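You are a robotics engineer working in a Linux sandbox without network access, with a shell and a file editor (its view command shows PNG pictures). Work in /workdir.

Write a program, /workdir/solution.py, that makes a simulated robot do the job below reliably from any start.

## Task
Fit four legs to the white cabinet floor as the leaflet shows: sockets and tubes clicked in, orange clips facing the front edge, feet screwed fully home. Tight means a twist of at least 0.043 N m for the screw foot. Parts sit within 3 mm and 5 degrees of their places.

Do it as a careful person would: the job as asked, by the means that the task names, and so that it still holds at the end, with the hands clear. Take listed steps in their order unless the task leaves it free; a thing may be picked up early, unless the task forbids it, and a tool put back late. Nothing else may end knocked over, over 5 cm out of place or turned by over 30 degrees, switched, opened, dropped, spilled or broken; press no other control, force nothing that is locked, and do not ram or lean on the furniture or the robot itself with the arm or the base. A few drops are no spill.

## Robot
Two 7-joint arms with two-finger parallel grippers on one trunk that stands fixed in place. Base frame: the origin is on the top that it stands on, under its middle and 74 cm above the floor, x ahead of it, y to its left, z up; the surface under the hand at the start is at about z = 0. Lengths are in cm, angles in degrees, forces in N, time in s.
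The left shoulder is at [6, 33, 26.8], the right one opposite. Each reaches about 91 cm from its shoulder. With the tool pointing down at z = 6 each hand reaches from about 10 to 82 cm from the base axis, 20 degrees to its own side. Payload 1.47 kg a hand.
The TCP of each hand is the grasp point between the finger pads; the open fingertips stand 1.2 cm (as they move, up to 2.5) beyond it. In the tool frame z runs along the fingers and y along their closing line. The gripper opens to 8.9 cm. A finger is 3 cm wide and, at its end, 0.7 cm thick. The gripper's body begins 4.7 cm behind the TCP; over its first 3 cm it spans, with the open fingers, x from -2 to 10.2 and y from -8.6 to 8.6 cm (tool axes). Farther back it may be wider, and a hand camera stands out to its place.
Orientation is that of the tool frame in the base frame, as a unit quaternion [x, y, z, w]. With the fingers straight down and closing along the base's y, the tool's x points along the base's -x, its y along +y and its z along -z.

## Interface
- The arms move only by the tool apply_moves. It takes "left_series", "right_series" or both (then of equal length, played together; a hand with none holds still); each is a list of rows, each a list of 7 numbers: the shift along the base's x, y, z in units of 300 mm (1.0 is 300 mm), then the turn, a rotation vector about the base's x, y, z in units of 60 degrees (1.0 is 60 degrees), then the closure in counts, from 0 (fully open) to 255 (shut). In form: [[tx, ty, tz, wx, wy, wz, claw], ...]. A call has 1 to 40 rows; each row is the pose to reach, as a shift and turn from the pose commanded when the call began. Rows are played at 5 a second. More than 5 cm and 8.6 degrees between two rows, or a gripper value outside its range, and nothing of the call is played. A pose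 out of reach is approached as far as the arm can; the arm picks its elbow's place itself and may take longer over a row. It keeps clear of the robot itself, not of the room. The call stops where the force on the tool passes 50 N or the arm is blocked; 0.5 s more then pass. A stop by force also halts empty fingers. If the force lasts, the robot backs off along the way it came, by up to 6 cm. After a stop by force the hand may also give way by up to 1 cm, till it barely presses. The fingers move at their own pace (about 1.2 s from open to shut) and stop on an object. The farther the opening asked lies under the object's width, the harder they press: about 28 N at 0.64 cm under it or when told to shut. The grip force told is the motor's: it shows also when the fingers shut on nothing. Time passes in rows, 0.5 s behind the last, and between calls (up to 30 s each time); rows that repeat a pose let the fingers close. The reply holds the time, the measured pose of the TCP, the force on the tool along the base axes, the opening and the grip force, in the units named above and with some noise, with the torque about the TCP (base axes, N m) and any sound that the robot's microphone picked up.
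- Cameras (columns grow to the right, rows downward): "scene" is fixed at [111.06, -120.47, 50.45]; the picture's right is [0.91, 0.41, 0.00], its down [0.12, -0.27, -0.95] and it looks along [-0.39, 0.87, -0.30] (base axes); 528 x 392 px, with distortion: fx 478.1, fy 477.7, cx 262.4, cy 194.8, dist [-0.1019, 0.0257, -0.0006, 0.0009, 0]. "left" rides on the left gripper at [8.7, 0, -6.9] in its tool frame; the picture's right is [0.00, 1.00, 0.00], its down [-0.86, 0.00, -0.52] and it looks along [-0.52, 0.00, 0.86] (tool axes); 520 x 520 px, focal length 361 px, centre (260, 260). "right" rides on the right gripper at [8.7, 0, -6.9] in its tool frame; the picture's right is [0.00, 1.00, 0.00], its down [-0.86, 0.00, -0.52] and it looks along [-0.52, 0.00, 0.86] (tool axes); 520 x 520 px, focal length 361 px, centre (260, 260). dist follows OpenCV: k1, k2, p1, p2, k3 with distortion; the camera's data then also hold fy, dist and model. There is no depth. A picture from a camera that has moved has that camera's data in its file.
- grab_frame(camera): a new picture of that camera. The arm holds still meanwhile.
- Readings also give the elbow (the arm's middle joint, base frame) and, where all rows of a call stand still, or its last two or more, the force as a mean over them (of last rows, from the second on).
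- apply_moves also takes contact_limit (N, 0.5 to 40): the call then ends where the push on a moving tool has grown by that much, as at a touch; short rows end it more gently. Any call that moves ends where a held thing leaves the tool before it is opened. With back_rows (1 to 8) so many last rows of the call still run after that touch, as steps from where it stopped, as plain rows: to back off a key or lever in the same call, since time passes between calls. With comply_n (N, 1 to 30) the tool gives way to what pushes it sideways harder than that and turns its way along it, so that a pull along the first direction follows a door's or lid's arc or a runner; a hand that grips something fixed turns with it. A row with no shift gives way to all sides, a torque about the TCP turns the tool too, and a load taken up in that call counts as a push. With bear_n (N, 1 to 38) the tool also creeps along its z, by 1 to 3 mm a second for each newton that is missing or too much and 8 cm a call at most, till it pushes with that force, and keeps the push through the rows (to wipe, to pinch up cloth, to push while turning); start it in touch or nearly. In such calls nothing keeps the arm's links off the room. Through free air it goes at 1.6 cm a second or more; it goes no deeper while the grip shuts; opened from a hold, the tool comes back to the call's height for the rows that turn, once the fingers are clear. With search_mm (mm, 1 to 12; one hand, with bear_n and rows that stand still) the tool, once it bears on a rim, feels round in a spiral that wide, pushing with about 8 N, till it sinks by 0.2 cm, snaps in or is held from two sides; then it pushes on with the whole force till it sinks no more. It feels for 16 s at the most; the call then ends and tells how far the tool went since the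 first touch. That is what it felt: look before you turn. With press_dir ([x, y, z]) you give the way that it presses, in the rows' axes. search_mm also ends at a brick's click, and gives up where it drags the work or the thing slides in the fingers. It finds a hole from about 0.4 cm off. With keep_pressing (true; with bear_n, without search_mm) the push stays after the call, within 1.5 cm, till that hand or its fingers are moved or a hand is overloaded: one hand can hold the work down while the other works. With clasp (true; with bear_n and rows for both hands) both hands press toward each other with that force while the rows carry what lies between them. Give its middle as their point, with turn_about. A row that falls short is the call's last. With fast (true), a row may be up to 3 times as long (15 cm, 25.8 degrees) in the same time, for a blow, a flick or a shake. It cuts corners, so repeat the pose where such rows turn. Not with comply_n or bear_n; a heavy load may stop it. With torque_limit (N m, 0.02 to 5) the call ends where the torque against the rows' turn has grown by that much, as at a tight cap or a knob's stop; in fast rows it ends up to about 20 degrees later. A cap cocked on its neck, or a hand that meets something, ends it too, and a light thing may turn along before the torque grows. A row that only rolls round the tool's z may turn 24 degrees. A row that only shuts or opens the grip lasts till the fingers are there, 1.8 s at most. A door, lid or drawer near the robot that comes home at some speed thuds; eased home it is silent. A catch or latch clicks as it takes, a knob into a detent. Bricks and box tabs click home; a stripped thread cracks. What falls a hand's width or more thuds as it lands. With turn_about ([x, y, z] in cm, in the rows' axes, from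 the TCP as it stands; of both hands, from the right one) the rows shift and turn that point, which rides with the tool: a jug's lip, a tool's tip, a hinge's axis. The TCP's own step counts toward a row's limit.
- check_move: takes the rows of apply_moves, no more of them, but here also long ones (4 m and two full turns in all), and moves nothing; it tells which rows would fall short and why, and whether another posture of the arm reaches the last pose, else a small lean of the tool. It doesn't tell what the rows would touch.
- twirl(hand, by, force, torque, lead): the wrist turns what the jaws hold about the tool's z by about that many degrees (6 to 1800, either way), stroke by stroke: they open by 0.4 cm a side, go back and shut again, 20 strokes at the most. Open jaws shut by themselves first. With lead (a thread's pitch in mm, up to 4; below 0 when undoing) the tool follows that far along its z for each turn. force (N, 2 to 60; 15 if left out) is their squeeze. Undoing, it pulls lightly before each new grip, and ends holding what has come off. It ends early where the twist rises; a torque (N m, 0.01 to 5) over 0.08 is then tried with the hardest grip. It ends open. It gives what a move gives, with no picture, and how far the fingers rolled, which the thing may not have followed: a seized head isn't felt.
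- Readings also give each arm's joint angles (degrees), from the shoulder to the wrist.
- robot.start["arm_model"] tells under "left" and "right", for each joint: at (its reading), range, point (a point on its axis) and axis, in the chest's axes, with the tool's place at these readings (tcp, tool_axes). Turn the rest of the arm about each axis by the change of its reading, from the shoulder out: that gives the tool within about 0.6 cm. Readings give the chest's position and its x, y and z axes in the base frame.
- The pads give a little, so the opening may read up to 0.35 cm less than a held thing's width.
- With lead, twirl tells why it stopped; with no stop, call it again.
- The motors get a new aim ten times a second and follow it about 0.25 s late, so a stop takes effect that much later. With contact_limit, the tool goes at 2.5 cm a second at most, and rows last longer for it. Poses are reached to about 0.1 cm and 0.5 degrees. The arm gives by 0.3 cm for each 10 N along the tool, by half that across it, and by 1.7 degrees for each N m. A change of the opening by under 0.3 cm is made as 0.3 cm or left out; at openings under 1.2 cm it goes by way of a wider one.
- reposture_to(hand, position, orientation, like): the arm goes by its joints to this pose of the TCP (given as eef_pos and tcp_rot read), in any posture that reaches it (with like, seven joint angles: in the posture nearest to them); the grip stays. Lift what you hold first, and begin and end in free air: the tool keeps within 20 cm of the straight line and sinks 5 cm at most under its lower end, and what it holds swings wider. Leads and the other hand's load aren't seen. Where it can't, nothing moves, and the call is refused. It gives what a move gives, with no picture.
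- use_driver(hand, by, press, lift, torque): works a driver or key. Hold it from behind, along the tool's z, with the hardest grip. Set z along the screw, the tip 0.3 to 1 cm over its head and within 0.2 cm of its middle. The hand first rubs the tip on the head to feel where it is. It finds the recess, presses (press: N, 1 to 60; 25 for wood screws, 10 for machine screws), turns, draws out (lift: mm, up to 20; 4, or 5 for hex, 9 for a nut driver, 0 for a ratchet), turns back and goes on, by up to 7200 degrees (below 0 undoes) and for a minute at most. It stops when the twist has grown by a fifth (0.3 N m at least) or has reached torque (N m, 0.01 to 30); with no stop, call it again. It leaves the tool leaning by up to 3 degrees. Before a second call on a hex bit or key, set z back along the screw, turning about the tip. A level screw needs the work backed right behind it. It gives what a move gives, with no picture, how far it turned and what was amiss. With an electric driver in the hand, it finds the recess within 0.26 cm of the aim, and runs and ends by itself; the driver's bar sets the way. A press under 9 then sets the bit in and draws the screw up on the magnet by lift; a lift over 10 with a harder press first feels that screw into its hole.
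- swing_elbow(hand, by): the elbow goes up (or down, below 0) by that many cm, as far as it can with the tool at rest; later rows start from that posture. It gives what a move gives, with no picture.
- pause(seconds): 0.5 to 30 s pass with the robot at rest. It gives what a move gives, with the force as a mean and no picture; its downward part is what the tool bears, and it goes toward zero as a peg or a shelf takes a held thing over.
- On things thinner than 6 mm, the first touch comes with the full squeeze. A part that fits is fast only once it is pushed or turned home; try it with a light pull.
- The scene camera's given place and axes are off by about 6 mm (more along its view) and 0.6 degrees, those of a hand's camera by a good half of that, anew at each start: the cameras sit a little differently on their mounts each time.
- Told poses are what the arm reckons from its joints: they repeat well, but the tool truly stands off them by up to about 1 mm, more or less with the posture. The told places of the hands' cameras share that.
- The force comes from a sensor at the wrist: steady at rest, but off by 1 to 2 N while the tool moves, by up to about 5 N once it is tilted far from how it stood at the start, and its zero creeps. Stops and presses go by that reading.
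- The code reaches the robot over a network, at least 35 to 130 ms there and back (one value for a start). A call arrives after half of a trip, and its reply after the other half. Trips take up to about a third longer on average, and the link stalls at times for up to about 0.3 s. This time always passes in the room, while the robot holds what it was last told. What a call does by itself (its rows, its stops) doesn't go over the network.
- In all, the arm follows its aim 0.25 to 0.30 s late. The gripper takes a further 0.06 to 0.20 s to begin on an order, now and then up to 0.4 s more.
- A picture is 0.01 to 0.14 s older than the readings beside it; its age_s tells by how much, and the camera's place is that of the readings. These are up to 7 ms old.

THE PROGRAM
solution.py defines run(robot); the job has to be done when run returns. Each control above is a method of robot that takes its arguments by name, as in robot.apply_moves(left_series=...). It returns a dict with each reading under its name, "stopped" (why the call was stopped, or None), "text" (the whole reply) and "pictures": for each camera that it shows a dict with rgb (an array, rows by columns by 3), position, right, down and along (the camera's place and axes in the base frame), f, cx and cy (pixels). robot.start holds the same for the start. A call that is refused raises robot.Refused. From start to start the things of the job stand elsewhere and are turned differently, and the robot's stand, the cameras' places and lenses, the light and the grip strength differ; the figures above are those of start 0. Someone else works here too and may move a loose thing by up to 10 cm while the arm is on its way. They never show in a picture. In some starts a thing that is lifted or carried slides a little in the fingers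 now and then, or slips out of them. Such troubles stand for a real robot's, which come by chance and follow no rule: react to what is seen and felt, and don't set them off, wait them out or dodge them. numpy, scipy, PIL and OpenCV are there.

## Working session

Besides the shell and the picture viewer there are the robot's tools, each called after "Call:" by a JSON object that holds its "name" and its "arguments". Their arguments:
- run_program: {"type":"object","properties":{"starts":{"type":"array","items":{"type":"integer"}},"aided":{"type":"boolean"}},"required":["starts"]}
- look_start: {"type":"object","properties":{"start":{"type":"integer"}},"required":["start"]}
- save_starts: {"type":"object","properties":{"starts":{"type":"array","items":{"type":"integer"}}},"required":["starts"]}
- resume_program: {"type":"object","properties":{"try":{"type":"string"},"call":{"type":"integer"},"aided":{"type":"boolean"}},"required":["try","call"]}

Start 0 reads:
clock: 0.0
left_eef_pos: [44.58, 12.48, 26.43]
left_tcp_rot: [0.0, 1.0, 0.0, 0.0]
left_wrist_force: [0.0, 0.0, 0.0]
left_moment: [0.0, 0.0, 0.0]
left_opening: 8.9
left_finger_force: 0.1
left_joint angles: [40.4, -7.6, -11.8, 119.1, -1.7, 68.4, -150.6]
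left_elbow: [7.61, 33.02, 56.51]
right_eef_pos: [37.29, -27.5, 33.36]
right_tcp_rot: [0.001, 1.0, 0.0, 0.0]
right_wrist_force: [0.0, 0.0, 0.0]
right_moment: [0.0, 0.0, 0.0]
right_opening: 8.9
right_finger_force: 0.0
right_joint angles: [52.3, -37.9, -29.7, 127.6, -17.8, 86.6, -150.7]
right_elbow: [-0.7, -46.01, 52.69]
chest position: [0.01, 0.0, 26.82]
chest axes: [[1.0, 0.0, 0.0], [0.0, 1.0, 0.0], [0.0, 0.0, 1.0]]
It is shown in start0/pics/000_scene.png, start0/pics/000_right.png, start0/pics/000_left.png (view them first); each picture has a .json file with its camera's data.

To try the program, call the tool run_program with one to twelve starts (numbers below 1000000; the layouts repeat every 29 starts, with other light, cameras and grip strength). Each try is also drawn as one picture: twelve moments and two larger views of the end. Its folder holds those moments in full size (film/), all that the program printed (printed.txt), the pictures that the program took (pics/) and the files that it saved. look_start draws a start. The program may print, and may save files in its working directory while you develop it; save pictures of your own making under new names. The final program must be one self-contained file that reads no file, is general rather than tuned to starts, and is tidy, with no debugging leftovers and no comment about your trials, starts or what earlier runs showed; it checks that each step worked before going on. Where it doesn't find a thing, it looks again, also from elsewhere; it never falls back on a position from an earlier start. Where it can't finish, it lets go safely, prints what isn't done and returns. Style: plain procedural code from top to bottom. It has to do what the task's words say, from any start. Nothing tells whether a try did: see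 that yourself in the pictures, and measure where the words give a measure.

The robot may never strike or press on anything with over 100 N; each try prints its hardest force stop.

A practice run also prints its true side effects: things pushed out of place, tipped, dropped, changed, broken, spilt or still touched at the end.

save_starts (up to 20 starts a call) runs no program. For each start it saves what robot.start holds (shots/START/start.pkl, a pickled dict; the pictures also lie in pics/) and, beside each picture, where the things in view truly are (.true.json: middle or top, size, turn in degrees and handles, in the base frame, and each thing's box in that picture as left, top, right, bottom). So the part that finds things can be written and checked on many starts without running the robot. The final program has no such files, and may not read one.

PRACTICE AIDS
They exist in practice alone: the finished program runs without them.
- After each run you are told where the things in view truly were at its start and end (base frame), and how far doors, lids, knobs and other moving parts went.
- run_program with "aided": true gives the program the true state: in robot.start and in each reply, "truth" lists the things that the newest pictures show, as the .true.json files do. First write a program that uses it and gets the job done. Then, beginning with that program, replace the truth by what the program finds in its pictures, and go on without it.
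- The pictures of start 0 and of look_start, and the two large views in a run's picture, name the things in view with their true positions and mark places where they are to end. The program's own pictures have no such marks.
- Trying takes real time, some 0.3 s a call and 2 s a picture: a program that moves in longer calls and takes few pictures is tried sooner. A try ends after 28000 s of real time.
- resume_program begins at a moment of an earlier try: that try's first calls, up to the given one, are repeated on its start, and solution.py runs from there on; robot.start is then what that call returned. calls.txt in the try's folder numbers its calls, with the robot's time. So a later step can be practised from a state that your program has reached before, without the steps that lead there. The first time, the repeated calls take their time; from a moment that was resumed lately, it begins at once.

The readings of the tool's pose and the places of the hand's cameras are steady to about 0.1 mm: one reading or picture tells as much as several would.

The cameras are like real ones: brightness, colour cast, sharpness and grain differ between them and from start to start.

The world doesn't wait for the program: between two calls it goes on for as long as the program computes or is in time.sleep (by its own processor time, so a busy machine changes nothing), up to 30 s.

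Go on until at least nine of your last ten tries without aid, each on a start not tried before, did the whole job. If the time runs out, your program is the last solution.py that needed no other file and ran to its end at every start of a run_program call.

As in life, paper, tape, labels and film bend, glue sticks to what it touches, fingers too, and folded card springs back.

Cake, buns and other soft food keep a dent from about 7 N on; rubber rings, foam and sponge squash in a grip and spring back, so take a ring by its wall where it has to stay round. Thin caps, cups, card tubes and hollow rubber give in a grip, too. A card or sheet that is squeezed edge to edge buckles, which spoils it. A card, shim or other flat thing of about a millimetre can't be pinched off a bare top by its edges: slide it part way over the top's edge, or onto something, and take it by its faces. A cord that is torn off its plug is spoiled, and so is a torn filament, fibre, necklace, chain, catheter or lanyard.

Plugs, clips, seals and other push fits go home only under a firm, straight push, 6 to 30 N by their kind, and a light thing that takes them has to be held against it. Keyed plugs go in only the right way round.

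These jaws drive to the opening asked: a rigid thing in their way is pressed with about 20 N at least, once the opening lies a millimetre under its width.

```bash
cd /workdir; ls -laR . | head -50; cat start0/pics/*.json; nproc; free -g; python3 -V
```

```text
.:
total 16
drwxr-xr-x  4 agent agent 4096 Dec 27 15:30 .
drwxr-xr-x 22 root  root  4096 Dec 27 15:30 ..
drwxr-xr-x  2 agent agent 4096 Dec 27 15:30 pics
drwxr-xr-x  3 agent agent 4096 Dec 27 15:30 start0

./pics:
total 8
drwxr-xr-x 2 agent agent 4096 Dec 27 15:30 .
drwxr-xr-x 4 agent agent 4096 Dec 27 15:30 ..

./start0:
total 12
drwxr-xr-x 3 agent agent 4096 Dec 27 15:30 .
drwxr-xr-x 4 agent agent 4096 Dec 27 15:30 ..
drwxr-xr-x 2 agent agent 4096 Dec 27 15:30 pics

./start0/pics:
total 1028
drwxr-xr-x 2 agent agent   4096 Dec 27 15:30 .
drwxr-xr-x 3 agent agent   4096 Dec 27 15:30 ..
-rw-r--r-- 1 agent agent    191 Jan  1  1970 000_left.json
-rw-r--r-- 1 agent agent 400471 Jan  1  1970 000_left.png
-rw-r--r-- 1 agent agent    192 Jan  1  1970 000_right.json
-rw-r--r-- 1 agent agent 305034 Jan  1  1970 000_right.png
-rw-r--r-- 1 agent agent    276 Jan  1  1970 000_scene.json
-rw-r--r-- 1 agent agent 322280 Jan  1  1970 000_scene.png
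{"position": [35.99, 12.37, 33.4], "right": [0.0016, 1.0, 0.0018], "down": [0.8556, -0.0023, 0.5177], "along": [0.5177, 0.0007, -0.8556], "f": 361.1, "cx": 260.0, "cy": 260.0, "age_s": 0.087}{"position": [28.58, -27.5, 40.33], "right": [0.0042, 1.0, 0.0008], "down": [0.8557, -0.004, 0.5174], "along": [0.5174, -0.0015, -0.8557], "f": 361.1, "cx": 260.0, "cy": 260.0, "age_s": 0.091}{"position": [111.06, -120.47, 50.45], "right": [0.9109, 0.4126, 0.0], "down": [0.1235, -0.2726, -0.9542], "along": [-0.3937, 0.8692, -0.2993], "f": 478.1, "cx": 262.4, "cy": 194.8, "fy": 477.7, "dist": [-0.1019, 0.0257, -0.0006, 0.0009, 0], "model": "radial", "age_s": 0.102}2
               total        used        free      shared  buff/cache   available
Mem:               3           0           3           0           0           3
Swap:              0           0           0
Python 3.13.15
```

View /workdir/start0/pics/000_scene.png

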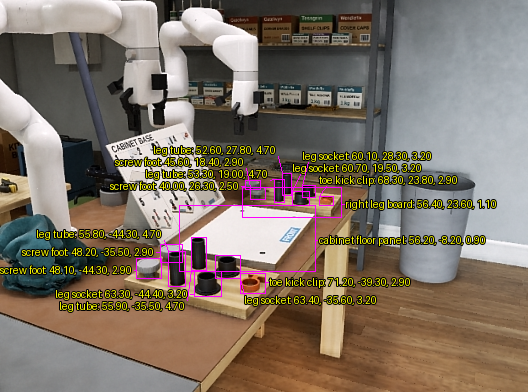

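View /workdir/start0/pics/000_left.png

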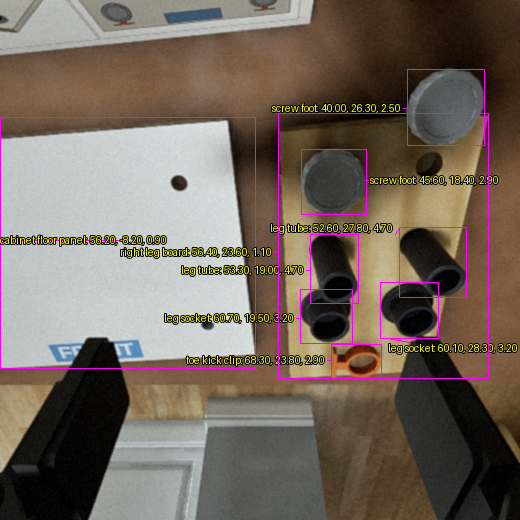

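View /workdir/start0/pics/000_right.png

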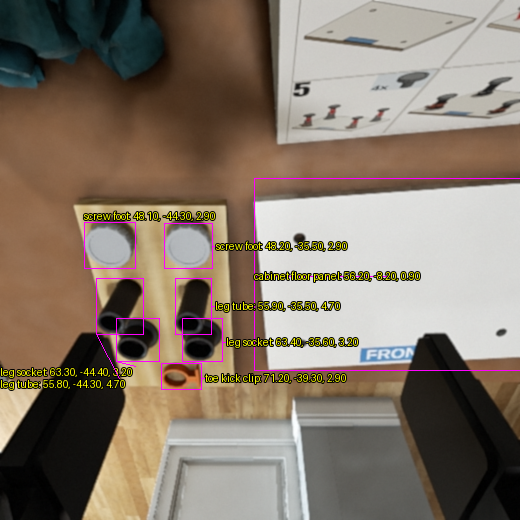

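Call:
{"name": "save_starts", "arguments": {"starts": [0,1,2,3,4,5,6,7,8,9,10,11,12,13,14,15,16,17,18,19]}}

```text
shots/0: start.pkl, pics/000_scene.true.json, pics/000_right.true.json, pics/000_left.true.json
shots/1: start.pkl, pics/000_scene.true.json, pics/000_right.true.json, pics/000_left.true.json
shots/2: start.pkl, pics/000_scene.true.json, pics/000_right.true.json, pics/000_left.true.json
shots/3: start.pkl, pics/000_scene.true.json, pics/000_right.true.json, pics/000_left.true.json
shots/4: start.pkl, pics/000_scene.true.json, pics/000_right.true.json, pics/000_left.true.json
shots/5: start.pkl, pics/000_scene.true.json, pics/000_right.true.json, pics/000_left.true.json
shots/6: start.pkl, pics/000_scene.true.json, pics/000_right.true.json, pics/000_left.true.json
shots/7: start.pkl, pics/000_scene.true.json, pics/000_right.true.json, pics/000_left.true.json
shots/8: start.pkl, pics/000_scene.true.json, pics/000_right.true.json, pics/000_left.true.json
shots/9: start.pkl, pics/000_scene.true.json, pics/000_right.true.json, pics/000_left.true.json
shots/10: start.pkl, pics/000_scene.true.json, pics/000_right.true.json, pics/000_left.true.json
shots/11: start.pkl, pics/000_scene.true.json, pics/000_right.true.json, pics/000_left.true.json
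shots/12: start.pkl, pics/000_scene.true.json, pics/000_right.true.json, pics/000_left.true.json
shots/13: start.pkl, pics/000_scene.true.json, pics/000_right.true.json, pics/000_left.true.json
shots/14: start.pkl, pics/000_scene.true.json, pics/000_right.true.json, pics/000_left.true.json
shots/15: start.pkl, pics/000_scene.true.json, pics/000_right.true.json, pics/000_left.true.json
shots/16: start.pkl, pics/000_scene.true.json, pics/000_right.true.json, pics/000_left.true.json
shots/17: start.pkl, pics/000_scene.true.json, pics/000_right.true.json, pics/000_left.true.json
shots/18: start.pkl, pics/000_scene.true.json, pics/000_right.true.json, pics/000_left.true.json
shots/19: start.pkl, pics/000_scene.true.json, pics/000_right.true.json, pics/000_left.true.json
```

Call:
{"name": "look_start", "arguments": {"start": 1}}

```text
clock: 0.0
left_eef_pos: [50.21, 10.0, 25.31]
left_tcp_rot: [0.0, 1.0, 0.0, 0.0]
left_wrist_force: [0.0, 0.0, 0.0]
left_moment: [0.0, 0.0, 0.0]
left_opening: 8.9
left_finger_force: 0.0
left_joint angles: [4.2, 5.0, 24.2, 107.4, -2.2, 68.1, -150.9]
left_elbow: [13.11, 30.32, 55.6]
right_eef_pos: [46.64, -29.2, 26.56]
right_tcp_rot: [-0.001, 1.0, 0.0, 0.0]
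right_wrist_force: [0.0, 0.0, 0.0]
right_moment: [0.0, 0.0, 0.0]
right_opening: 8.9
right_finger_force: 0.0
right_joint angles: [72.4, -27.0, -57.1, 123.5, -23.5, 73.4, -154.8]
right_elbow: [6.9, -44.61, 54.21]
chest position: [-0.0, -0.01, 26.8]
chest axes: [[1.0, -0.0002, 0.0], [0.0002, 1.0, 0.0], [0.0, 0.0, 1.0]]
pictures: runs/002_start1/pics/000_scene.png, runs/002_start1/pics/000_right.png, runs/002_start1/pics/000_left.png
```

```bash
cd /workdir; ls shots/0 shots/0/pics; cat shots/0/pics/000_scene.true.json; echo; python3 -c "
import pickle,pprint
d=pickle.load(open('shots/0/start.pkl','rb'))
for k,v in d.items():
    if k=='pictures':
        for kk,vv in v.items(): print(kk,{a:(b if a!='rgb' else b.shape) for a,b in vv.items()})
    else: pprint.pprint((k,v),width=200)
"; pip list 2>/dev/null
```

```text
shots/0:
pics
start.pkl

shots/0/pics:
000_left.json
000_left.png
000_left.true.json
000_right.json
000_right.png
000_right.true.json
000_scene.json
000_scene.png
000_scene.true.json
{"time_s": 0.0, "things": [{"name": "cabinet floor panel", "centre": [56.2, -8.2, 0.9], "size": [38.0, 27.0, 1.8], "yaw": 94.0, "tilt": 0, "foot_top_z": [0.0, 1.8], "box": [179, 205, 315, 271]}, {"name": "toe kick clip", "centre": [71.2, -39.3, 2.9], "size": [4.1, 5.6, 1.4], "yaw": 180.0, "tilt": 0, "foot_top_z": [2.2, 3.6], "box": [240, 273, 265, 293]}, {"name": "toe kick clip", "centre": [68.3, 23.8, 2.9], "size": [4.1, 5.6, 1.4], "yaw": 4.0, "tilt": 0, "foot_top_z": [2.2, 3.6], "box": [319, 196, 333, 205]}, {"name": "leg socket", "centre": [63.3, -44.4, 3.2], "size": [5.6, 5.6, 4.4], "yaw": 90.0, "tilt": 0, "foot_top_z": [1.0, 5.4], "box": [194, 271, 221, 296]}, {"name": "leg tube", "centre": [55.8, -44.3, 4.7], "size": [3.2, 3.2, 8.5], "yaw": 90.0, "tilt": 0, "foot_top_z": [0.4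, 8.9], "box": [168, 251, 185, 286]}, {"name": "screw foot", "centre": [48.1, -44.3, 2.9], "size": [5.1, 5.1, 4.9], "yaw": 90.0, "tilt": 0, "foot_top_z": [0.4, 5.3], "box": [136, 258, 161, 278]}, {"name": "leg socket", "centre": [60.7, 19.5, 3.2], "size": [5.6, 5.6, 4.4], "yaw": 94.0, "tilt": 0, "foot_top_z": [1.0, 5.4], "box": [292, 191, 309, 205]}, {"name": "leg tube", "centre": [53.3, 19.0, 4.7], "size": [3.2, 3.2, 8.5], "yaw": 94.0, "tilt": 0, "foot_top_z": [0.4, 8.9], "box": [274, 179, 284, 202]}, {"name": "screw foot", "centre": [45.6, 18.4, 2.9], "size": [5.1, 5.1, 4.9], "yaw": 94.0, "tilt": 0, "foot_top_z": [0.4, 5.3], "box": [250, 187, 265, 199]}, {"name": "leg socket", "centre": [63.4, -35.6, 3.2], "size": [5.6, 5.6, 4.4], "yaw": 90.0, "tilt": 0, "foot_top_z": [1.0, 5.4], "box": [215, 255, 240, 278]}, {"name": "leg tube", "centre": [55.9, -35.5, 4.7], "size": [3.2, 3.2, 8.5], "yaw": 90.0, "tilt": 0, "foot_top_z": [0.4, 8.9], "box": [191, 237, 206, 270]}, {"name": "screw foot", "centre": [48.2, -35.5, 2.9], "size": [5.1, 5.1, 4.9], "yaw": 90.0, "tilt": 0, "foot_top_z": [0.4, 5.3], "box": [160, 244, 182, 262]}, {"name": "leg socket", "centre": [60.1, 28.3, 3.2], "size": [5.6, 5.6, 4.4], "yaw": 94.0, "tilt": 0, "foot_top_z": [1.0, 5.4], "box": [302, 185, 315, 197]}, {"name": "leg tube", "centre": [52.6, 27.8, 4.7], "size": [3.2, 3.2, 8.5], "yaw": 94.0, "tilt": 0, "foot_top_z": [0.4, 8.9], "box": [282, 173, 291, 195]}, {"name": "screw foot", "centre": [40.0, 26.3, 2.5], "size": [5.1, 5.1, 4.9], "yaw": -121.0, "tilt": 0, "foot_top_z": [0.0, 4.9], "box": [245, 180, 260, 189]}, {"name": "right leg board", "centre": [56.4, 23.6, 1.1], "size": [17.0, 30.0, 2.2], "yaw": 94.0, "tilt": 0, "foot_top_z": [0.0, 2.2], "box": [242, 187, 341, 217]}]}
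('stopped', None)
('text',
 'clock: 0.0\n'
 'left_eef_pos: [44.58, 12.48, 26.43]\n'
 'left_tcp_rot: [0.0, 1.0, 0.0, 0.0]\n'
 'left_wrist_force: [0.0, 0.0, 0.0]\n'
 'left_moment: [0.0, 0.0, 0.0]\n'
 'left_opening: 8.9\n'
 'left_finger_force: 0.1\n'
 'left_joint angles: [40.4, -7.6, -11.8, 119.1, -1.7, 68.4, -150.6]\n'
 'left_elbow: [7.61, 33.02, 56.51]\n'
 'right_eef_pos: [37.29, -27.5, 33.36]\n'
 'right_tcp_rot: [0.001, 1.0, 0.0, 0.0]\n'
 'right_wrist_force: [0.0, 0.0, 0.0]\n'
 'right_moment: [0.0, 0.0, 0.0]\n'
 'right_opening: 8.9\n'
 'right_finger_force: 0.0\n'
 'right_joint angles: [52.3, -37.9, -29.7, 127.6, -17.8, 86.6, -150.7]\n'
 'right_elbow: [-0.7, -46.01, 52.69]\n'
 'chest position: [0.01, 0.0, 26.82]\n'
 'chest axes: [[1.0, 0.0, 0.0], [0.0, 1.0, 0.0], [0.0, 0.0, 1.0]]')
('clock', 0.0)
('left_eef_pos', [44.58, 12.48, 26.43])
('left_tcp_rot', [0.0, 1.0, 0.0, 0.0])
('left_wrist_force', [0.0, 0.0, 0.0])
('left_moment', [0.0, 0.0, 0.0])
('left_opening', 8.9)
('left_finger_force', 0.1)
('left_joint angles', [40.4, -7.6, -11.8, 119.1, -1.7, 68.4, -150.6])
('left_elbow', [7.61, 33.02, 56.51])
('right_eef_pos', [37.29, -27.5, 33.36])
('right_tcp_rot', [0.001, 1.0, 0.0, 0.0])
('right_wrist_force', [0.0, 0.0, 0.0])
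('right_moment', [0.0, 0.0, 0.0])
('right_opening', 8.9)
('right_finger_force', 0.0)
('right_joint angles', [52.3, -37.9, -29.7, 127.6, -17.8, 86.6, -150.7])
('right_elbow', [-0.7, -46.01, 52.69])
('chest position', [0.01, 0.0, 26.82])
('chest axes', [[1.0, 0.0, 0.0], [0.0, 1.0, 0.0], [0.0, 0.0, 1.0]])
scene {'position': array([ 111.06, -120.47,   50.45]), 'right': array([0.9109, 0.4126, 0.    ]), 'down': array([ 0.1235, -0.2726, -0.9542]), 'along': array([-0.3937,  0.8692, -0.2993]), 'f': 478.1, 'cx': 262.4, 'cy': 194.8, 'fy': 477.7, 'dist': array([-0.1019,  0.0257, -0.0006,  0.0009,  0.    ]), 'model': 'radial', 'age_s': 0.102, 'rgb': (392, 528, 3)}
right {'position': array([ 28.58, -27.5 ,  40.33]), 'right': array([4.2e-03, 1.0e+00, 8.0e-04]), 'down': array([ 0.8557, -0.004 ,  0.5174]), 'along': array([ 0.5174, -0.0015, -0.8557]), 'f': 361.1, 'cx': 260.0, 'cy': 260.0, 'age_s': 0.091, 'rgb': (520, 520, 3)}
left {'position': array([35.99, 12.37, 33.4 ]), 'right': array([0.0016, 1.    , 0.0018]), 'down': array([ 0.8556, -0.0023,  0.5177]), 'along': array([ 5.177e-01,  7.000e-04, -8.556e-01]), 'f': 361.1, 'cx': 260.0, 'cy': 260.0, 'age_s': 0.087, 'rgb': (520, 520, 3)}
('arm_model',
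 {'left': {'at': [40.44, -7.64, -11.76, 119.09, -1.68, 68.42, -150.6],
           'axis': [[0.0, 0.0, -1.0], [0.6487, 0.7611, 0.0], [0.1012, -0.0863, -0.9911], [0.4813, 0.8762, -0.0271], [-0.8101, 0.4564, 0.368], [0.4909, 0.8712, 0.0001], [0.0002, -0.0002, 1.0]],
           'point': [[6.0, 33.0, 0.0], [6.0, 33.0, 0.0], [3.03, 35.53, 29.04], [7.6, 33.04, 29.73], [37.95, 16.2, 24.33], [37.95, 16.2, 24.33], [44.57, 12.48, 14.62]],
           'range': [[-175.0, 175.0], [-116.0, 118.0], [-175.0, 175.0], [-3.0, 181.0], [-175.0, 175.0], [-95.0, 178.0], [-175.0, 175.0]],
           'slides': [False, False, False, False, False, False, False],
           'tcp': [44.56, 12.48, -0.35],
           'tool_axes': [[-1.0, 0.0, 0.0002], [0.0, 1.0, 0.0002], [-0.0002, 0.0002, -1.0]]},
  'right': {'at': [52.3, -37.85, -29.72, 127.63, -17.77, 86.61, -150.73],
            'axis': [[0.0, 0.0, 1.0], [-0.7912, 0.6115, 0.0], [-0.3753, -0.4855, 0.7896], [-0.4477, 0.8408, 0.3042], [0.8719, 0.486, -0.0601], [-0.4869, 0.8734, -0.0004], [-0.0006, -0.0008, -1.0]],
            'point': [[6.0, -33.0, 0.0], [6.0, -33.0, 0.0], [-4.99, -47.22, 23.14], [-0.73, -45.97, 25.94], [30.67, -31.17, 31.25], [30.67, -31.17, 31.25], [37.3, -27.48, 21.54]],
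            'range': [[-175.0, 175.0], [-116.0, 118.0], [-175.0, 175.0], [-3.0, 181.0], [-175.0, 175.0], [-95.0, 178.0], [-175.0, 175.0]],
            'slides': [False, False, False, False, False, False, False],
            'tcp': [37.29, -27.49, 6.56],
            'tool_axes': [[-1.0, 0.0024, 0.0006], [0.0024, 1.0, -0.0008], [-0.0006, -0.0008, -1.0]]}})
```

View /workdir/shots/0/pics/000_scene.png

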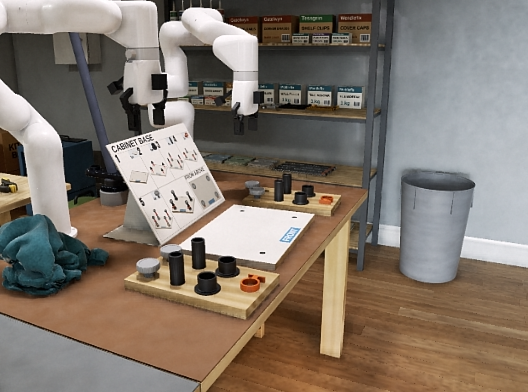

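View /workdir/runs/002_start1/pics/000_scene.png

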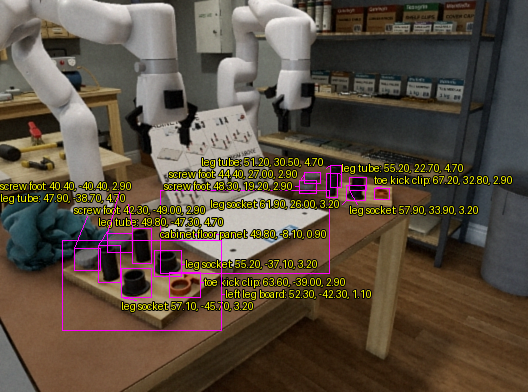

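Call:
{"name": "save_starts", "arguments": {"starts": [20,21,22,23,24,25,26,27,28]}}

```text
shots/20: start.pkl, pics/000_scene.true.json, pics/000_right.true.json, pics/000_left.true.json
shots/21: start.pkl, pics/000_scene.true.json, pics/000_right.true.json, pics/000_left.true.json
shots/22: start.pkl, pics/000_scene.true.json, pics/000_right.true.json, pics/000_left.true.json
shots/23: start.pkl, pics/000_scene.true.json, pics/000_right.true.json, pics/000_left.true.json
shots/24: start.pkl, pics/000_scene.true.json, pics/000_right.true.json, pics/000_left.true.json
shots/25: start.pkl, pics/000_scene.true.json, pics/000_right.true.json, pics/000_left.true.json
shots/26: start.pkl, pics/000_scene.true.json, pics/000_right.true.json, pics/000_left.true.json
shots/27: start.pkl, pics/000_scene.true.json, pics/000_right.true.json, pics/000_left.true.json
shots/28: start.pkl, pics/000_scene.true.json, pics/000_right.true.json, pics/000_left.true.json
```

```bash
cd /workdir; mkdir -p dev; cat > dev/tab.py <<'E'
import json,pickle,glob,numpy as np
def things(s):
    T={}
    for c in ['scene','left','right']:
        for t in json.load(open(f'shots/{s}/pics/000_{c}.true.json'))['things']:
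            T[(t['name'],tuple(t['centre']))]=t
    return list(T.values())
if __name__=='__main__':
  for s in range(29):
    d=pickle.load(open(f'shots/{s}/start.pkl','rb'))
    print('==',s,d['left_eef_pos'],d['right_eef_pos'],d['chest position'],d['left_joint angles'][-1],d['right_joint angles'][-1])
    T=things(s)
    for n in sorted(set(t['name'] for t in T)):
        print('  ',n,[(t['centre'],t['yaw'])+((t['tilt'],) if t['tilt'] else ()) for t in T if t['name']==n], set(tuple(t['size']) for t in T if t['name']==n))
E
python3 dev/tab.py | head -90; python3 -c "import cv2,scipy,numpy;print(cv2.__version__,scipy.__version__,numpy.__version__)"; python3 -c "import matplotlib"
```

```text
== 0 [44.58, 12.48, 26.43] [37.29, -27.5, 33.36] [0.01, 0.0, 26.82] -150.6 -150.7
   cabinet floor panel [([56.2, -8.2, 0.9], 94.0)] {(38.0, 27.0, 1.8)}
   leg socket [([63.3, -44.4, 3.2], 90.0), ([60.7, 19.5, 3.2], 94.0), ([63.4, -35.6, 3.2], 90.0), ([60.1, 28.3, 3.2], 94.0)] {(5.6, 5.6, 4.4)}
   leg tube [([55.8, -44.3, 4.7], 90.0), ([53.3, 19.0, 4.7], 94.0), ([55.9, -35.5, 4.7], 90.0), ([52.6, 27.8, 4.7], 94.0)] {(3.2, 3.2, 8.5)}
   right leg board [([56.4, 23.6, 1.1], 94.0)] {(17.0, 30.0, 2.2)}
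   screw foot [([48.1, -44.3, 2.9], 90.0), ([45.6, 18.4, 2.9], 94.0), ([48.2, -35.5, 2.9], 90.0), ([40.0, 26.3, 2.5], -121.0)] {(5.1, 5.1, 4.9)}
   toe kick clip [([71.2, -39.3, 2.9], 180.0), ([68.3, 23.8, 2.9], 4.0)] {(4.1, 5.6, 1.4)}
== 1 [50.21, 10.0, 25.31] [46.64, -29.2, 26.56] [-0.0, -0.01, 26.8] -150.9 -154.8
   cabinet floor panel [([49.8, -8.1, 0.9], 92.0)] {(38.0, 27.0, 1.8)}
   left leg board [([52.3, -42.3, 1.1], 102.0)] {(17.0, 30.0, 2.2)}
   leg socket [([57.1, -45.7, 3.2], 102.0), ([61.9, 26.0, 3.2], 117.0), ([55.2, -37.1, 3.2], 102.0), ([57.9, 33.9, 3.2], 117.0)] {(5.6, 5.6, 4.4)}
   leg tube [([49.8, -47.3, 4.7], 102.0), ([55.2, 22.7, 4.7], 117.0), ([47.9, -38.7, 4.7], 102.0), ([51.2, 30.5, 4.7], 117.0)] {(3.2, 3.2, 8.5)}
   screw foot [([42.3, -49.0, 2.9], 102.0), ([48.3, 19.2, 2.9], 117.0), ([40.4, -40.4, 2.9], 102.0), ([44.4, 27.0, 2.9], 117.0)] {(5.1, 5.1, 4.9)}
   toe kick clip [([63.6, -39.0, 2.9], -168.0), ([67.2, 32.8, 2.9], 27.0)] {(4.1, 5.6, 1.4)}
== 2 [39.0, 3.75, 31.12] [44.86, -45.76, 24.58] [-0.01, -0.01, 26.79] -139.4 155.6
   cabinet floor panel [([54.9, -20.1, 0.9], 88.0)] {(38.0, 27.0, 1.8)}
   left leg board [([53.2, -54.6, 1.1], 76.0)] {(17.0, 30.0, 2.2)}
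   leg socket [([56.0, -59.8, 3.2], 76.0), ([57.1, 8.8, 3.2], 91.0), ([58.2, -51.3, 3.2], 76.0), ([56.9, 17.6, 3.2], 91.0)] {(5.6, 5.6, 4.4)}
   leg tube [([48.8, -58.0, 4.7], 76.0), ([49.6, 8.7, 4.7], 91.0), ([50.9, -49.5, 4.7], 76.0), ([49.4, 17.5, 4.7], 91.0)] {(3.2, 3.2, 8.5)}
   screw foot [([41.3, -56.1, 2.9], 76.0), ([41.9, 8.5, 2.9], 91.0), ([43.4, -47.6, 2.9], 76.0), ([41.7, 17.3, 2.9], 91.0)] {(5.1, 5.1, 4.9)}
   toe kick clip [([64.8, -56.7, 2.9], 166.0), ([64.8, 12.7, 2.9], 1.0)] {(4.1, 5.6, 1.4)}
== 3 [36.92, 13.2, 34.29] [40.7, -22.04, 30.66] [-0.01, 0.01, 26.8] -138.5 -138.4
   cabinet floor panel [([50.9, -7.9, 0.9], 95.0)] {(38.0, 27.0, 1.8)}
   leg leaflet [([21.8, -5.4, 13.3], 91.0)] {(42.0, 19.3, 26.5)}
   leg socket [([56.2, -46.2, 3.2], 100.0), ([60.8, 21.9, 3.2], 86.0), ([54.7, -37.5, 3.2], 100.0), ([61.3, 30.7, 3.2], 86.0)] {(5.6, 5.6, 4.4)}
   leg tube [([48.9, -47.5, 4.7], 100.0), ([53.3, 22.4, 4.7], 86.0), ([47.3, -38.9, 4.7], 100.0), ([53.8, 31.2, 4.7], 86.0)] {(3.2, 3.2, 8.5)}
   screw foot [([41.3, -48.9, 2.9], 100.0), ([40.4, 22.6, 2.5], 61.0), ([39.7, -40.2, 2.9], 100.0), ([46.2, 31.6, 2.9], 86.0)] {(5.1, 5.1, 4.9)}
   toe kick clip [([63.0, -39.8, 2.9], -170.0), ([68.8, 25.1, 2.9], -4.0)] {(4.1, 5.6, 1.4)}
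== 4 [44.86, 11.42, 24.94] [38.03, -26.38, 31.64] [-0.02, -0.01, 26.79] -151.1 -138.9
   cabinet floor panel [([53.2, -7.0, 0.9], 98.0)] {(38.0, 27.0, 1.8)}
   leg socket [([59.1, -48.5, 3.2], 84.0), ([60.2, 22.9, 3.2], 92.0), ([60.0, -39.7, 3.2], 84.0), ([59.8, 31.7, 3.2], 92.0)] {(5.6, 5.6, 4.4)}
   leg tube [([51.6, -47.7, 4.7], 84.0), ([52.7, 22.7, 4.7], 92.0), ([52.5, -39.0, 4.7], 84.0), ([52.4, 31.5, 4.7], 92.0)] {(3.2, 3.2, 8.5)}
   right leg board [([56.0, 27.2, 1.1], 92.0)] {(17.0, 30.0, 2.2)}
   screw foot [([43.9, -46.9, 2.9], 84.0), ([45.0, 22.4, 2.9], 92.0), ([39.7, -37.8, 2.5], -100.0), ([39.6, 31.8, 2.5], 48.0)] {(5.1, 5.1, 4.9)}
   toe kick clip [([67.3, -44.2, 2.9], 174.0), ([67.8, 26.9, 2.9], 2.0)] {(4.1, 5.6, 1.4)}
== 5 [45.36, 9.09, 27.06] [40.88, -21.69, 32.11] [-0.01, -0.01, 26.8] -148.9 -138.8
   cabinet floor panel [([57.1, -9.2, 0.9], 94.0)] {(38.0, 27.0, 1.8)}
   leg leaflet [([23.0, 2.5, 13.3], 79.0)] {(42.0, 19.3, 26.5)}
   leg socket [([58.1, -47.0, 3.2], 81.0), ([61.7, 21.2, 3.2], 93.0), ([59.5, -38.3, 3.2], 81.0), ([61.2, 30.0, 3.2], 93.0)] {(5.6, 5.6, 4.4)}
   leg tube [([50.7, -45.9, 4.7], 81.0), ([54.3, 20.8, 4.7], 93.0), ([52.0, -37.2, 4.7], 81.0), ([53.8, 29.6, 4.7], 93.0)] {(3.2, 3.2, 8.5)}
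   screw foot [([43.1, -44.7, 2.9], 81.0), ([46.6, 20.4, 2.9], 93.0), ([38.8, -35.4, 2.5], 148.0), ([46.1, 29.1, 2.9], 93.0)] {(5.1, 5.1, 4.9)}
   toe kick clip [([66.6, -43.2, 2.9], 171.0), ([69.3, 25.4, 2.9], 3.0)] {(4.1, 5.6, 1.4)}
== 6 [36.41, 14.41, 31.32] [40.02, -23.25, 29.02] [0.02, -0.01, 26.81] -138.2 -137.9
   cabinet floor panel [([49.7, -4.9, 0.9], 89.0)] {(38.0, 27.0, 1.8)}
   leg leaflet [([22.0, 3.1, 13.3], 85.0)] {(42.0, 19.3, 26.5)}
   leg socket [([54.0, -41.7, 3.2], 93.0), ([54.8, 22.3, 3.2], 90.0), ([53.6, -32.9, 3.2], 93.0), ([54.8, 31.1, 3.2], 90.0)] {(5.6, 5.6, 4.4)}
   leg tube [([46.5, -42.1, 4.7], 93.0), ([47.3, 22.3, 4.7], 90.0), ([46.1, -33.3, 4.7], 93.0), ([47.3, 31.1, 4.7], 90.0)] {(3.2, 3.2, 8.5)}
   screw foot [([35.4, -47.8, 2.5], -6.0), ([39.6, 22.2, 2.9], 90.0), ([38.4, -33.6, 2.9], 93.0), ([39.6, 31.0, 2.9], 90.0)] {(5.1, 5.1, 4.9)}
   toe kick clip [([61.5, -36.2, 2.9], -177.0), ([62.6, 26.0, 2.9], 0.0)] {(4.1, 5.6, 1.4)}
== 7 [45.94, 5.58, 34.41] [39.03, -30.1, 30.4] [0.0, -0.01, 26.81] -145.4 -148.4
   cabinet floor panel [([55.7, -9.8, 0.9], -2.0)] {(38.0, 27.0, 1.8)}
   leg leaflet [([22.7, -0.9, 13.3], 86.0)] {(42.0, 19.3, 26.5)}
   leg socket [([58.7, -47.0, 3.2], 100.0), ([59.5, 15.6, 3.2], 80.0), ([57.2, -38.3, 3.2], 100.0), ([61.0, 24.3, 3.2], 80.0)] {(5.6, 5.6, 4.4)}
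   leg tube [([51.3, -48.3, 4.7], 100.0), ([52.1, 16.9, 4.7], 80.0), ([49.8, -39.6, 4.7], 100.0), ([53.7, 25.6, 4.7], 80.0)] {(3.2, 3.2, 8.5)}
   screw foot [([43.7, -49.6, 2.9], 100.0), ([44.5, 18.2, 2.9], 80.0), ([42.2, -40.9, 2.9], 100.0), ([46.1, 26.9, 2.9], 80.0)] {(5.1, 5.1, 4.9)}
   toe kick clip [([65.5, -40.6, 2.9], -170.0), ([67.8, 17.8, 2.9], -10.0)] {(4.1, 5.6, 1.4)}
== 8 [47.44, 12.13, 27.18] [41.76, -20.0, 26.19] [-0.01, -0.0, 26.79] -153.3 -138.3
   cabinet floor panel [([57.3, -4.9, 0.9], 91.0)] {(38.0, 27.0, 1.8)}
   leg leaflet [([24.9, 0.8, 13.3], 102.0)] {(42.0, 19.3, 26.5)}
   leg socket [([55.7, -49.5, 3.2], 72.0), ([63.1, 21.3, 3.2], 92.0), ([58.4, -41.1, 3.2], 72.0), ([62.7, 30.1, 3.2], 92.0)] {(5.6, 5.6, 4.4)}
   leg tube [([48.5, -47.2, 4.7], 72.0), ([55.6, 21.0, 4.7], 92.0), ([51.3, -38.8, 4.7], 72.0), ([55.3, 29.8, 4.7], 92.0)] {(3.2, 3.2, 8.5)}
   screw foot [([41.2, -44.8, 2.9], 72.0), ([47.9, 20.7, 2.9], 92.0), ([43.9, -36.4, 2.9], 72.0), ([39.3, 32.9, 2.5], -87.0)] {(5.1, 5.1, 4.9)}
   toe kick clip [([64.7, -47.0, 2.9], 162.0), ([70.7, 25.3, 2.9], 2.0)] {(4.1, 5.6, 1.4)}
== 9 [46.0, 4.88, 26.01] [38.5, -25.74, 29.39] [0.02, 0.0, 26.81] -144.7 -138.5
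   cabinet floor panel [([55.4, -14.9, 0.9], -7.0)] {(38.0, 27.0, 1.8)}
   leg socket [([60.2, -47.7, 3.2], 82.0), ([59.3, 14.9, 3.2], 78.0), ([61.4, -39.0, 3.2], 82.0), ([61.1, 23.5, 3.2], 78.0)] {(5.6, 5.6, 4.4)}
   leg tube [([52.8, -46.7, 4.7], 82.0), ([52.0, 16.5, 4.7], 78.0), ([54.0, -38.0, 4.7], 82.0), ([53.8, 25.1, 4.7], 78.0)] {(3.2, 3.2, 8.5)}
   right leg board [([56.3, 20.1, 1.1], 78.0)] {(17.0, 30.0, 2.2)}
   screw foot [([45.2, -45.6, 2.9], 82.0), ([44.5, 18.1, 2.9], 78.0), ([46.4, -36.9, 2.9], 82.0), ([45.3, 32.5, 2.5], -87.0)] {(5.1, 5.1, 4.9)}
   toe kick clip [([68.6, -43.7, 2.9], 172.0), ([67.7, 16.9, 2.9], -12.0)] {(4.1, 5.6, 1.4)}
== 10 [43.63, 15.45, 26.21] [46.1, -31.7, 24.1] [0.0, 0.01, 26.81] -152.5 -151.4
   cabinet floor panel [([52.9, -7.8, 0.9], 88.0)] {(38.0, 27.0, 1.8)}
   left leg board [([58.6, -41.8, 1.1], 93.0)] {(17.0, 30.0, 2.2)}
   leg socket [([62.8, -46.0, 3.2], 93.0), ([59.4, 19.5, 3.2], 83.0), ([62.4, -37.3, 3.2], 93.0), ([60.5, 28.2, 3.2], 83.0)] {(5.6, 5.6, 4.4)}
   leg tube [([55.3, -46.4, 4.7], 93.0), ([51.9, 20.4, 4.7], 83.0), ([54.9, -37.6, 4.7], 93.0), ([53.0, 29.1, 4.7], 83.0)] {(3.2, 3.2, 8.5)}
   screw foot [([47.6, -46.7, 2.9], 93.0), ([38.9, 20.4, 2.5], -165.0), ([41.9, -34.2, 2.5], 79.0), ([45.4, 30.1, 2.9], 83.0)] {(5.1, 5.1, 4.9)}
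   toe kick clip [([70.4, -40.6, 2.9], -177.0), ([67.6, 22.1, 2.9], -7.0)] {(4.1, 5.6, 1.4)}
== 11 [38.03, 9.61, 34.72] [53.23, -28.22, 24.58] [0.02, 0.02, 26.81] -142.4 -153.9
   cabinet floor panel [([51.4, -7.2, 0.9], 88.0)] {(38.0, 27.0, 1.8)}
   left leg board [([55.1, -41.4, 1.1], 110.0)] {(17.0, 30.0, 2.2)}
   leg socket [([60.3, -44.2, 3.2], 110.0), ([61.5, 23.5, 3.2], 86.0), ([57.3, -35.9, 3.2], 110.0), ([62.0, 32.3, 3.2], 86.0)] {(5.6, 5.6, 4.4)}
   leg tube [([53.3, -46.8, 4.7], 110.0), ([54.0, 24.0, 4.7], 86.0), ([50.3, -38.5, 4.7], 110.0), ([54.6, 32.8, 4.7], 86.0)] {(3.2, 3.2, 8.5)}
   screw foot [([46.1, -49.4, 2.9], 110.0), ([41.0, 22.7, 2.5], 119.0), ([43.0, -41.1, 2.9], 110.0), ([46.9, 33.3, 2.9], 86.0)] {(5.1, 5.1, 4.9)}
   toe kick clip [([65.9, -36.7, 2.9], -160.0), ([69.5, 26.7, 2.9], -4.0)] {(4.1, 5.6, 1.4)}
== 12 [45.97, 5.23, 24.65] [35.79, -29.26, 34.09] [0.01, -0.0, 26.78] -145.0 -138.8
   cabinet floor panel [([51.4, -13.0, 0.9], 92.0)] {(38.0, 27.0, 1.8)}
   leg leaflet [([22.2, -3.8, 13.3], 89.0)] {(42.0, 19.3, 26.5)}
   leg socket [([62.3, -52.0, 3.2], 99.0), ([63.3, 16.5, 3.2], 91.0), ([60.9, -43.3, 3.2], 99.0), ([63.2, 25.3, 3.2], 91.0)] {(5.6, 5.6, 4.4)}
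   leg tube [([54.9, -53.2, 4.7], 99.0), ([55.8, 16.4, 4.7], 91.0), ([53.5, -44.5, 4.7], 99.0), ([55.7, 25.2, 4.7], 91.0)] {(3.2, 3.2, 8.5)}
   screw foot [([42.0, -53.3, 2.5], 19.0), ([43.3, 13.3, 2.5], 146.0), ([45.9, -45.8, 2.9], 99.0), ([48.0, 25.1, 2.9], 91.0)] {(5.1, 5.1, 4.9)}
4.12.0 1.16.1 2.3.5Traceback (most recent call last):
  File "/workdir/dev/tab.py", line 14, in <module>
    print('  ',n,[(t['centre'],t['yaw'])+((t['tilt'],) if t['tilt'] else ()) for t in T if t['name']==n], set(tuple(t['size']) for t in T if t['name']==n))
                               ~^^^^^^^
KeyError: 'yaw'
Traceback (most recent call last):
  File "<string>", line 1, in <module>
    import matplotlib
ModuleNotFoundError: No module named 'matplotlib'
```

```bash
cd /workdir; cat > dev/tab2.py <<'E'
import sys; sys.path.insert(0,'dev')
from tab import *
for s in range(29):
    T=things(s)
    P=[t for t in T if 'panel' in t['name']]
    L=[t for t in T if 'leaflet' in t['name']]
    C=[t for t in T if 'clip' in t['name']]
    F=[t for t in T if 'foot' in t['name'] and t['centre'][2]!=2.9]
    O=[t for t in T if 'yaw' not in t or t.get('tilt') or not any(k in t['name'] for k in ['panel','leaflet','clip','foot','socket','tube','board'])]
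    f=lambda l:[(*t['centre'],t.get('yaw')) for t in l]
    print(s,'P',f(P),'L',f(L),'C',f(C),'F',f(F),O,len([t for t in T if any(k in t['name'] for k in['clip','foot','socket','tube'])]))
E
python3 dev/tab2.py
cat > dev/mont.py <<'E'
import sys,cv2,numpy as np
def mont(files,out,cols=4,w=400,labels=None):
    ims=[]
    for i,f in enumerate(files):
        im=cv2.imread(f) if isinstance(f,str) else f
        h=int(im.shape[0]*w/im.shape[1]); im=cv2.resize(im,(w,h),interpolation=cv2.INTER_AREA if w<im.shape[1] else cv2.INTER_CUBIC)
        lab=labels[i] if labels else (f[-28:] if isinstance(f,str) else str(i))
        cv2.putText(im,lab,(3,12),0,0.4,(0,255,255),1); ims.append(im)
    H=max(i.shape[0] for i in ims)
    ims=[cv2.copyMakeBorder(i,0,H-i.shape[0],0,0,0) for i in ims]
    while len(ims)%cols: ims.append(np.zeros_like(ims[0]))
    cv2.imwrite(out,np.vstack([np.hstack(ims[i:i+cols]) for i in range(0,len(ims),cols)]))
if __name__=='__main__':
    mont(sys.argv[4:],sys.argv[1],int(sys.argv[2]),int(sys.argv[3]))
E
python3 dev/mont.py pics/m1.png 4 400 $(for s in 2 3 7 9 12 13 16 20; do echo shots/$s/pics/000_right.png shots/$s/pics/000_left.png; done)
```

```text
0 P [(56.2, -8.2, 0.9, 94.0)] L [] C [(71.2, -39.3, 2.9, 180.0), (68.3, 23.8, 2.9, 4.0)] F [(40.0, 26.3, 2.5, -121.0)] [] 14
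1 P [(49.8, -8.1, 0.9, 92.0)] L [] C [(63.6, -39.0, 2.9, -168.0), (67.2, 32.8, 2.9, 27.0)] F [] [] 14
2 P [(54.9, -20.1, 0.9, 88.0)] L [] C [(64.8, -56.7, 2.9, 166.0), (64.8, 12.7, 2.9, 1.0)] F [] [] 14
3 P [(50.9, -7.9, 0.9, 95.0)] L [(21.8, -5.4, 13.3, 91.0)] C [(63.0, -39.8, 2.9, -170.0), (68.8, 25.1, 2.9, -4.0)] F [(40.4, 22.6, 2.5, 61.0)] [] 14
4 P [(53.2, -7.0, 0.9, 98.0)] L [] C [(67.3, -44.2, 2.9, 174.0), (67.8, 26.9, 2.9, 2.0)] F [(39.7, -37.8, 2.5, -100.0), (39.6, 31.8, 2.5, 48.0)] [] 14
5 P [(57.1, -9.2, 0.9, 94.0)] L [(23.0, 2.5, 13.3, 79.0)] C [(66.6, -43.2, 2.9, 171.0), (69.3, 25.4, 2.9, 3.0)] F [(38.8, -35.4, 2.5, 148.0)] [] 14
6 P [(49.7, -4.9, 0.9, 89.0)] L [(22.0, 3.1, 13.3, 85.0)] C [(61.5, -36.2, 2.9, -177.0), (62.6, 26.0, 2.9, 0.0)] F [(35.4, -47.8, 2.5, -6.0)] [] 14
7 P [(55.7, -9.8, 0.9, -2.0)] L [(22.7, -0.9, 13.3, 86.0)] C [(65.5, -40.6, 2.9, -170.0), (67.8, 17.8, 2.9, -10.0)] F [] [] 14
8 P [(57.3, -4.9, 0.9, 91.0)] L [(24.9, 0.8, 13.3, 102.0)] C [(64.7, -47.0, 2.9, 162.0), (70.7, 25.3, 2.9, 2.0)] F [(39.3, 32.9, 2.5, -87.0)] [] 14
9 P [(55.4, -14.9, 0.9, -7.0)] L [] C [(68.6, -43.7, 2.9, 172.0), (67.7, 16.9, 2.9, -12.0)] F [(45.3, 32.5, 2.5, -87.0)] [] 14
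10 P [(52.9, -7.8, 0.9, 88.0)] L [] C [(70.4, -40.6, 2.9, -177.0), (67.6, 22.1, 2.9, -7.0)] F [(38.9, 20.4, 2.5, -165.0), (41.9, -34.2, 2.5, 79.0)] [] 14
11 P [(51.4, -7.2, 0.9, 88.0)] L [] C [(65.9, -36.7, 2.9, -160.0), (69.5, 26.7, 2.9, -4.0)] F [(41.0, 22.7, 2.5, 119.0)] [] 14
12 P [(51.4, -13.0, 0.9, 92.0)] L [(22.2, -3.8, 13.3, 89.0)] C [(69.2, -45.7, 2.9, -171.0), (71.0, 20.3, 2.9, 1.0)] F [(42.0, -53.3, 2.5, 19.0), (43.3, 13.3, 2.5, 146.0)] [] 14
13 P [(54.4, -5.9, 0.9, 86.0)] L [(24.1, 1.0, 13.3, 81.0)] C [(67.9, -39.7, 2.9, -175.0), (70.4, 24.4, 2.9, -3.0)] F [(39.6, -36.6, 2.5, 122.0)] [] 14
14 P [(55.7, -3.1, 0.9, -176.0)] L [] C [(63.6, -41.3, 2.9, 171.0), (65.5, 22.4, 2.9, -9.0)] F [] [] 14
15 P [(53.2, -6.8, 0.9, -88.0)] L [(22.8, -2.3, 13.3, 83.0)] C [(64.7, -48.1, 2.9, 160.0), (66.7, 22.3, 2.9, -1.0)] F [(39.1, 34.1, 2.5, 84.0)] [] 14
16 P [(56.0, -13.3, 0.9, 96.0)] L [] C [(65.3, -53.4, 2.9, 159.0), (68.5, 19.7, 2.9, 6.0)] F [(45.0, 27.8, 2.5, -107.0)] [{'name': 'teal crew t-shirt', 'centre': [22.8, -56.3, 4.4], 'corners': [[31.8, -63.4, 0.3], [29.3, -41.5, 0.7], [14.3, -46.2, 0.2], [16.5, -63.8, 6.1]], 'top_z': 14.4, 'own_corners': [[32.2, -55.5, 0.3], [21.8, -58.2, 0.2], [30.9, -43.4, 1.2], [29.7, -62.2, 0.1]], 'lies_open': 0.12, 'neck': [11.8, -53.1, 0.4], 'box': [263, 0, 520, 247]}] 14
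17 P [(55.5, -9.8, 0.9, 85.0)] L [] C [(70.1, -40.3, 2.9, -179.0), (67.4, 29.7, 2.9, 17.0)] F [(42.4, -49.9, 2.5, -175.0), (41.6, -41.7, 2.5, -100.0)] [] 14
18 P [(52.8, -6.8, 0.9, 89.0)] L [(20.1, -3.0, 13.3, 97.0)] C [(69.2, -40.1, 2.9, -176.0), (69.1, 27.8, 2.9, 11.0)] F [(39.1, -32.3, 2.5, 122.0)] [] 14
19 P [(52.6, -8.0, 0.9, 96.0)] L [] C [(67.2, -42.5, 2.9, 170.0), (68.1, 22.5, 2.9, -6.0)] F [(39.2, -48.5, 2.5, -142.0), (39.4, 18.3, 2.5, -177.0), (40.3, -33.3, 2.5, -175.0)] [] 14
20 P [(54.0, -5.7, 0.9, 90.0)] L [(23.5, 1.9, 13.3, 83.0)] C [(67.7, -43.2, 2.9, 179.0), (66.0, 30.4, 2.9, 11.0)] F [(39.7, -37.0, 2.5, -25.0)] [] 14
21 P [(52.2, -6.5, 0.9, 88.0)] L [(19.6, -3.0, 13.3, 79.0)] C [(63.8, -42.4, 2.9, 170.0), (64.6, 29.8, 2.9, 13.0)] F [] [] 14
22 P [(56.6, -7.1, 0.9, 102.0)] L [] C [(68.7, -40.3, 2.9, -170.0), (67.3, 23.8, 2.9, 0.0)] F [(39.5, 34.1, 2.5, -64.0)] [] 14
23 P [(55.2, -9.4, 0.9, -84.0)] L [] C [(66.3, -47.6, 2.9, 161.0), (67.4, 21.1, 2.9, 0.0)] F [(41.5, -50.4, 2.5, 30.0)] [] 14
24 P [(53.5, -8.9, 0.9, 84.0)] L [(21.1, -5.1, 13.3, 95.0)] C [(66.2, -41.0, 2.9, 178.0), (65.5, 22.1, 2.9, 1.0)] F [(41.1, -50.7, 2.5, -163.0), (39.1, 33.1, 2.5, -170.0)] [] 14
25 P [(58.6, -5.5, 0.9, 91.0)] L [(25.6, -3.0, 13.3, 78.0)] C [(68.7, -38.6, 2.9, -178.0), (68.8, 23.6, 2.9, -4.0)] F [(47.5, -50.4, 2.5, 2.0), (40.0, -32.6, 2.5, 59.0), (40.8, 30.1, 2.5, 76.0)] [] 14
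26 P [(54.8, -4.8, 0.9, 91.0)] L [] C [(65.9, -40.7, 2.9, -178.0), (66.9, 25.7, 2.9, 4.0)] F [] [] 14
27 P [(51.0, -7.6, 0.9, 89.0)] L [(23.8, -2.5, 13.3, 88.0)] C [(64.6, -41.4, 2.9, -172.0), (69.4, 25.6, 2.9, -8.0)] F [(40.6, 24.1, 2.5, -75.0)] [] 14
28 P [(52.4, -9.4, 0.9, 82.0)] L [] C [(69.0, -43.1, 2.9, -178.0), (70.1, 29.7, 2.9, 7.0)] F [(40.4, -50.2, 2.5, 27.0)] [{'name': 'teal crew t-shirt', 'centre': [22.8, -51.3, 4.4], 'corners': [[31.8, -58.4, 0.3], [29.3, -36.5, 0.7], [14.3, -41.2, 0.2], [16.5, -58.8, 6.1]], 'top_z': 14.4, 'own_corners': [[32.2, -50.5, 0.3], [21.8, -53.2, 0.2], [30.9, -38.4, 1.2], [29.7, -57.2, 0.1]], 'lies_open': 0.12, 'neck': [11.8, -48.1, 0.4], 'box': [296, 0, 520, 173]}] 14
```

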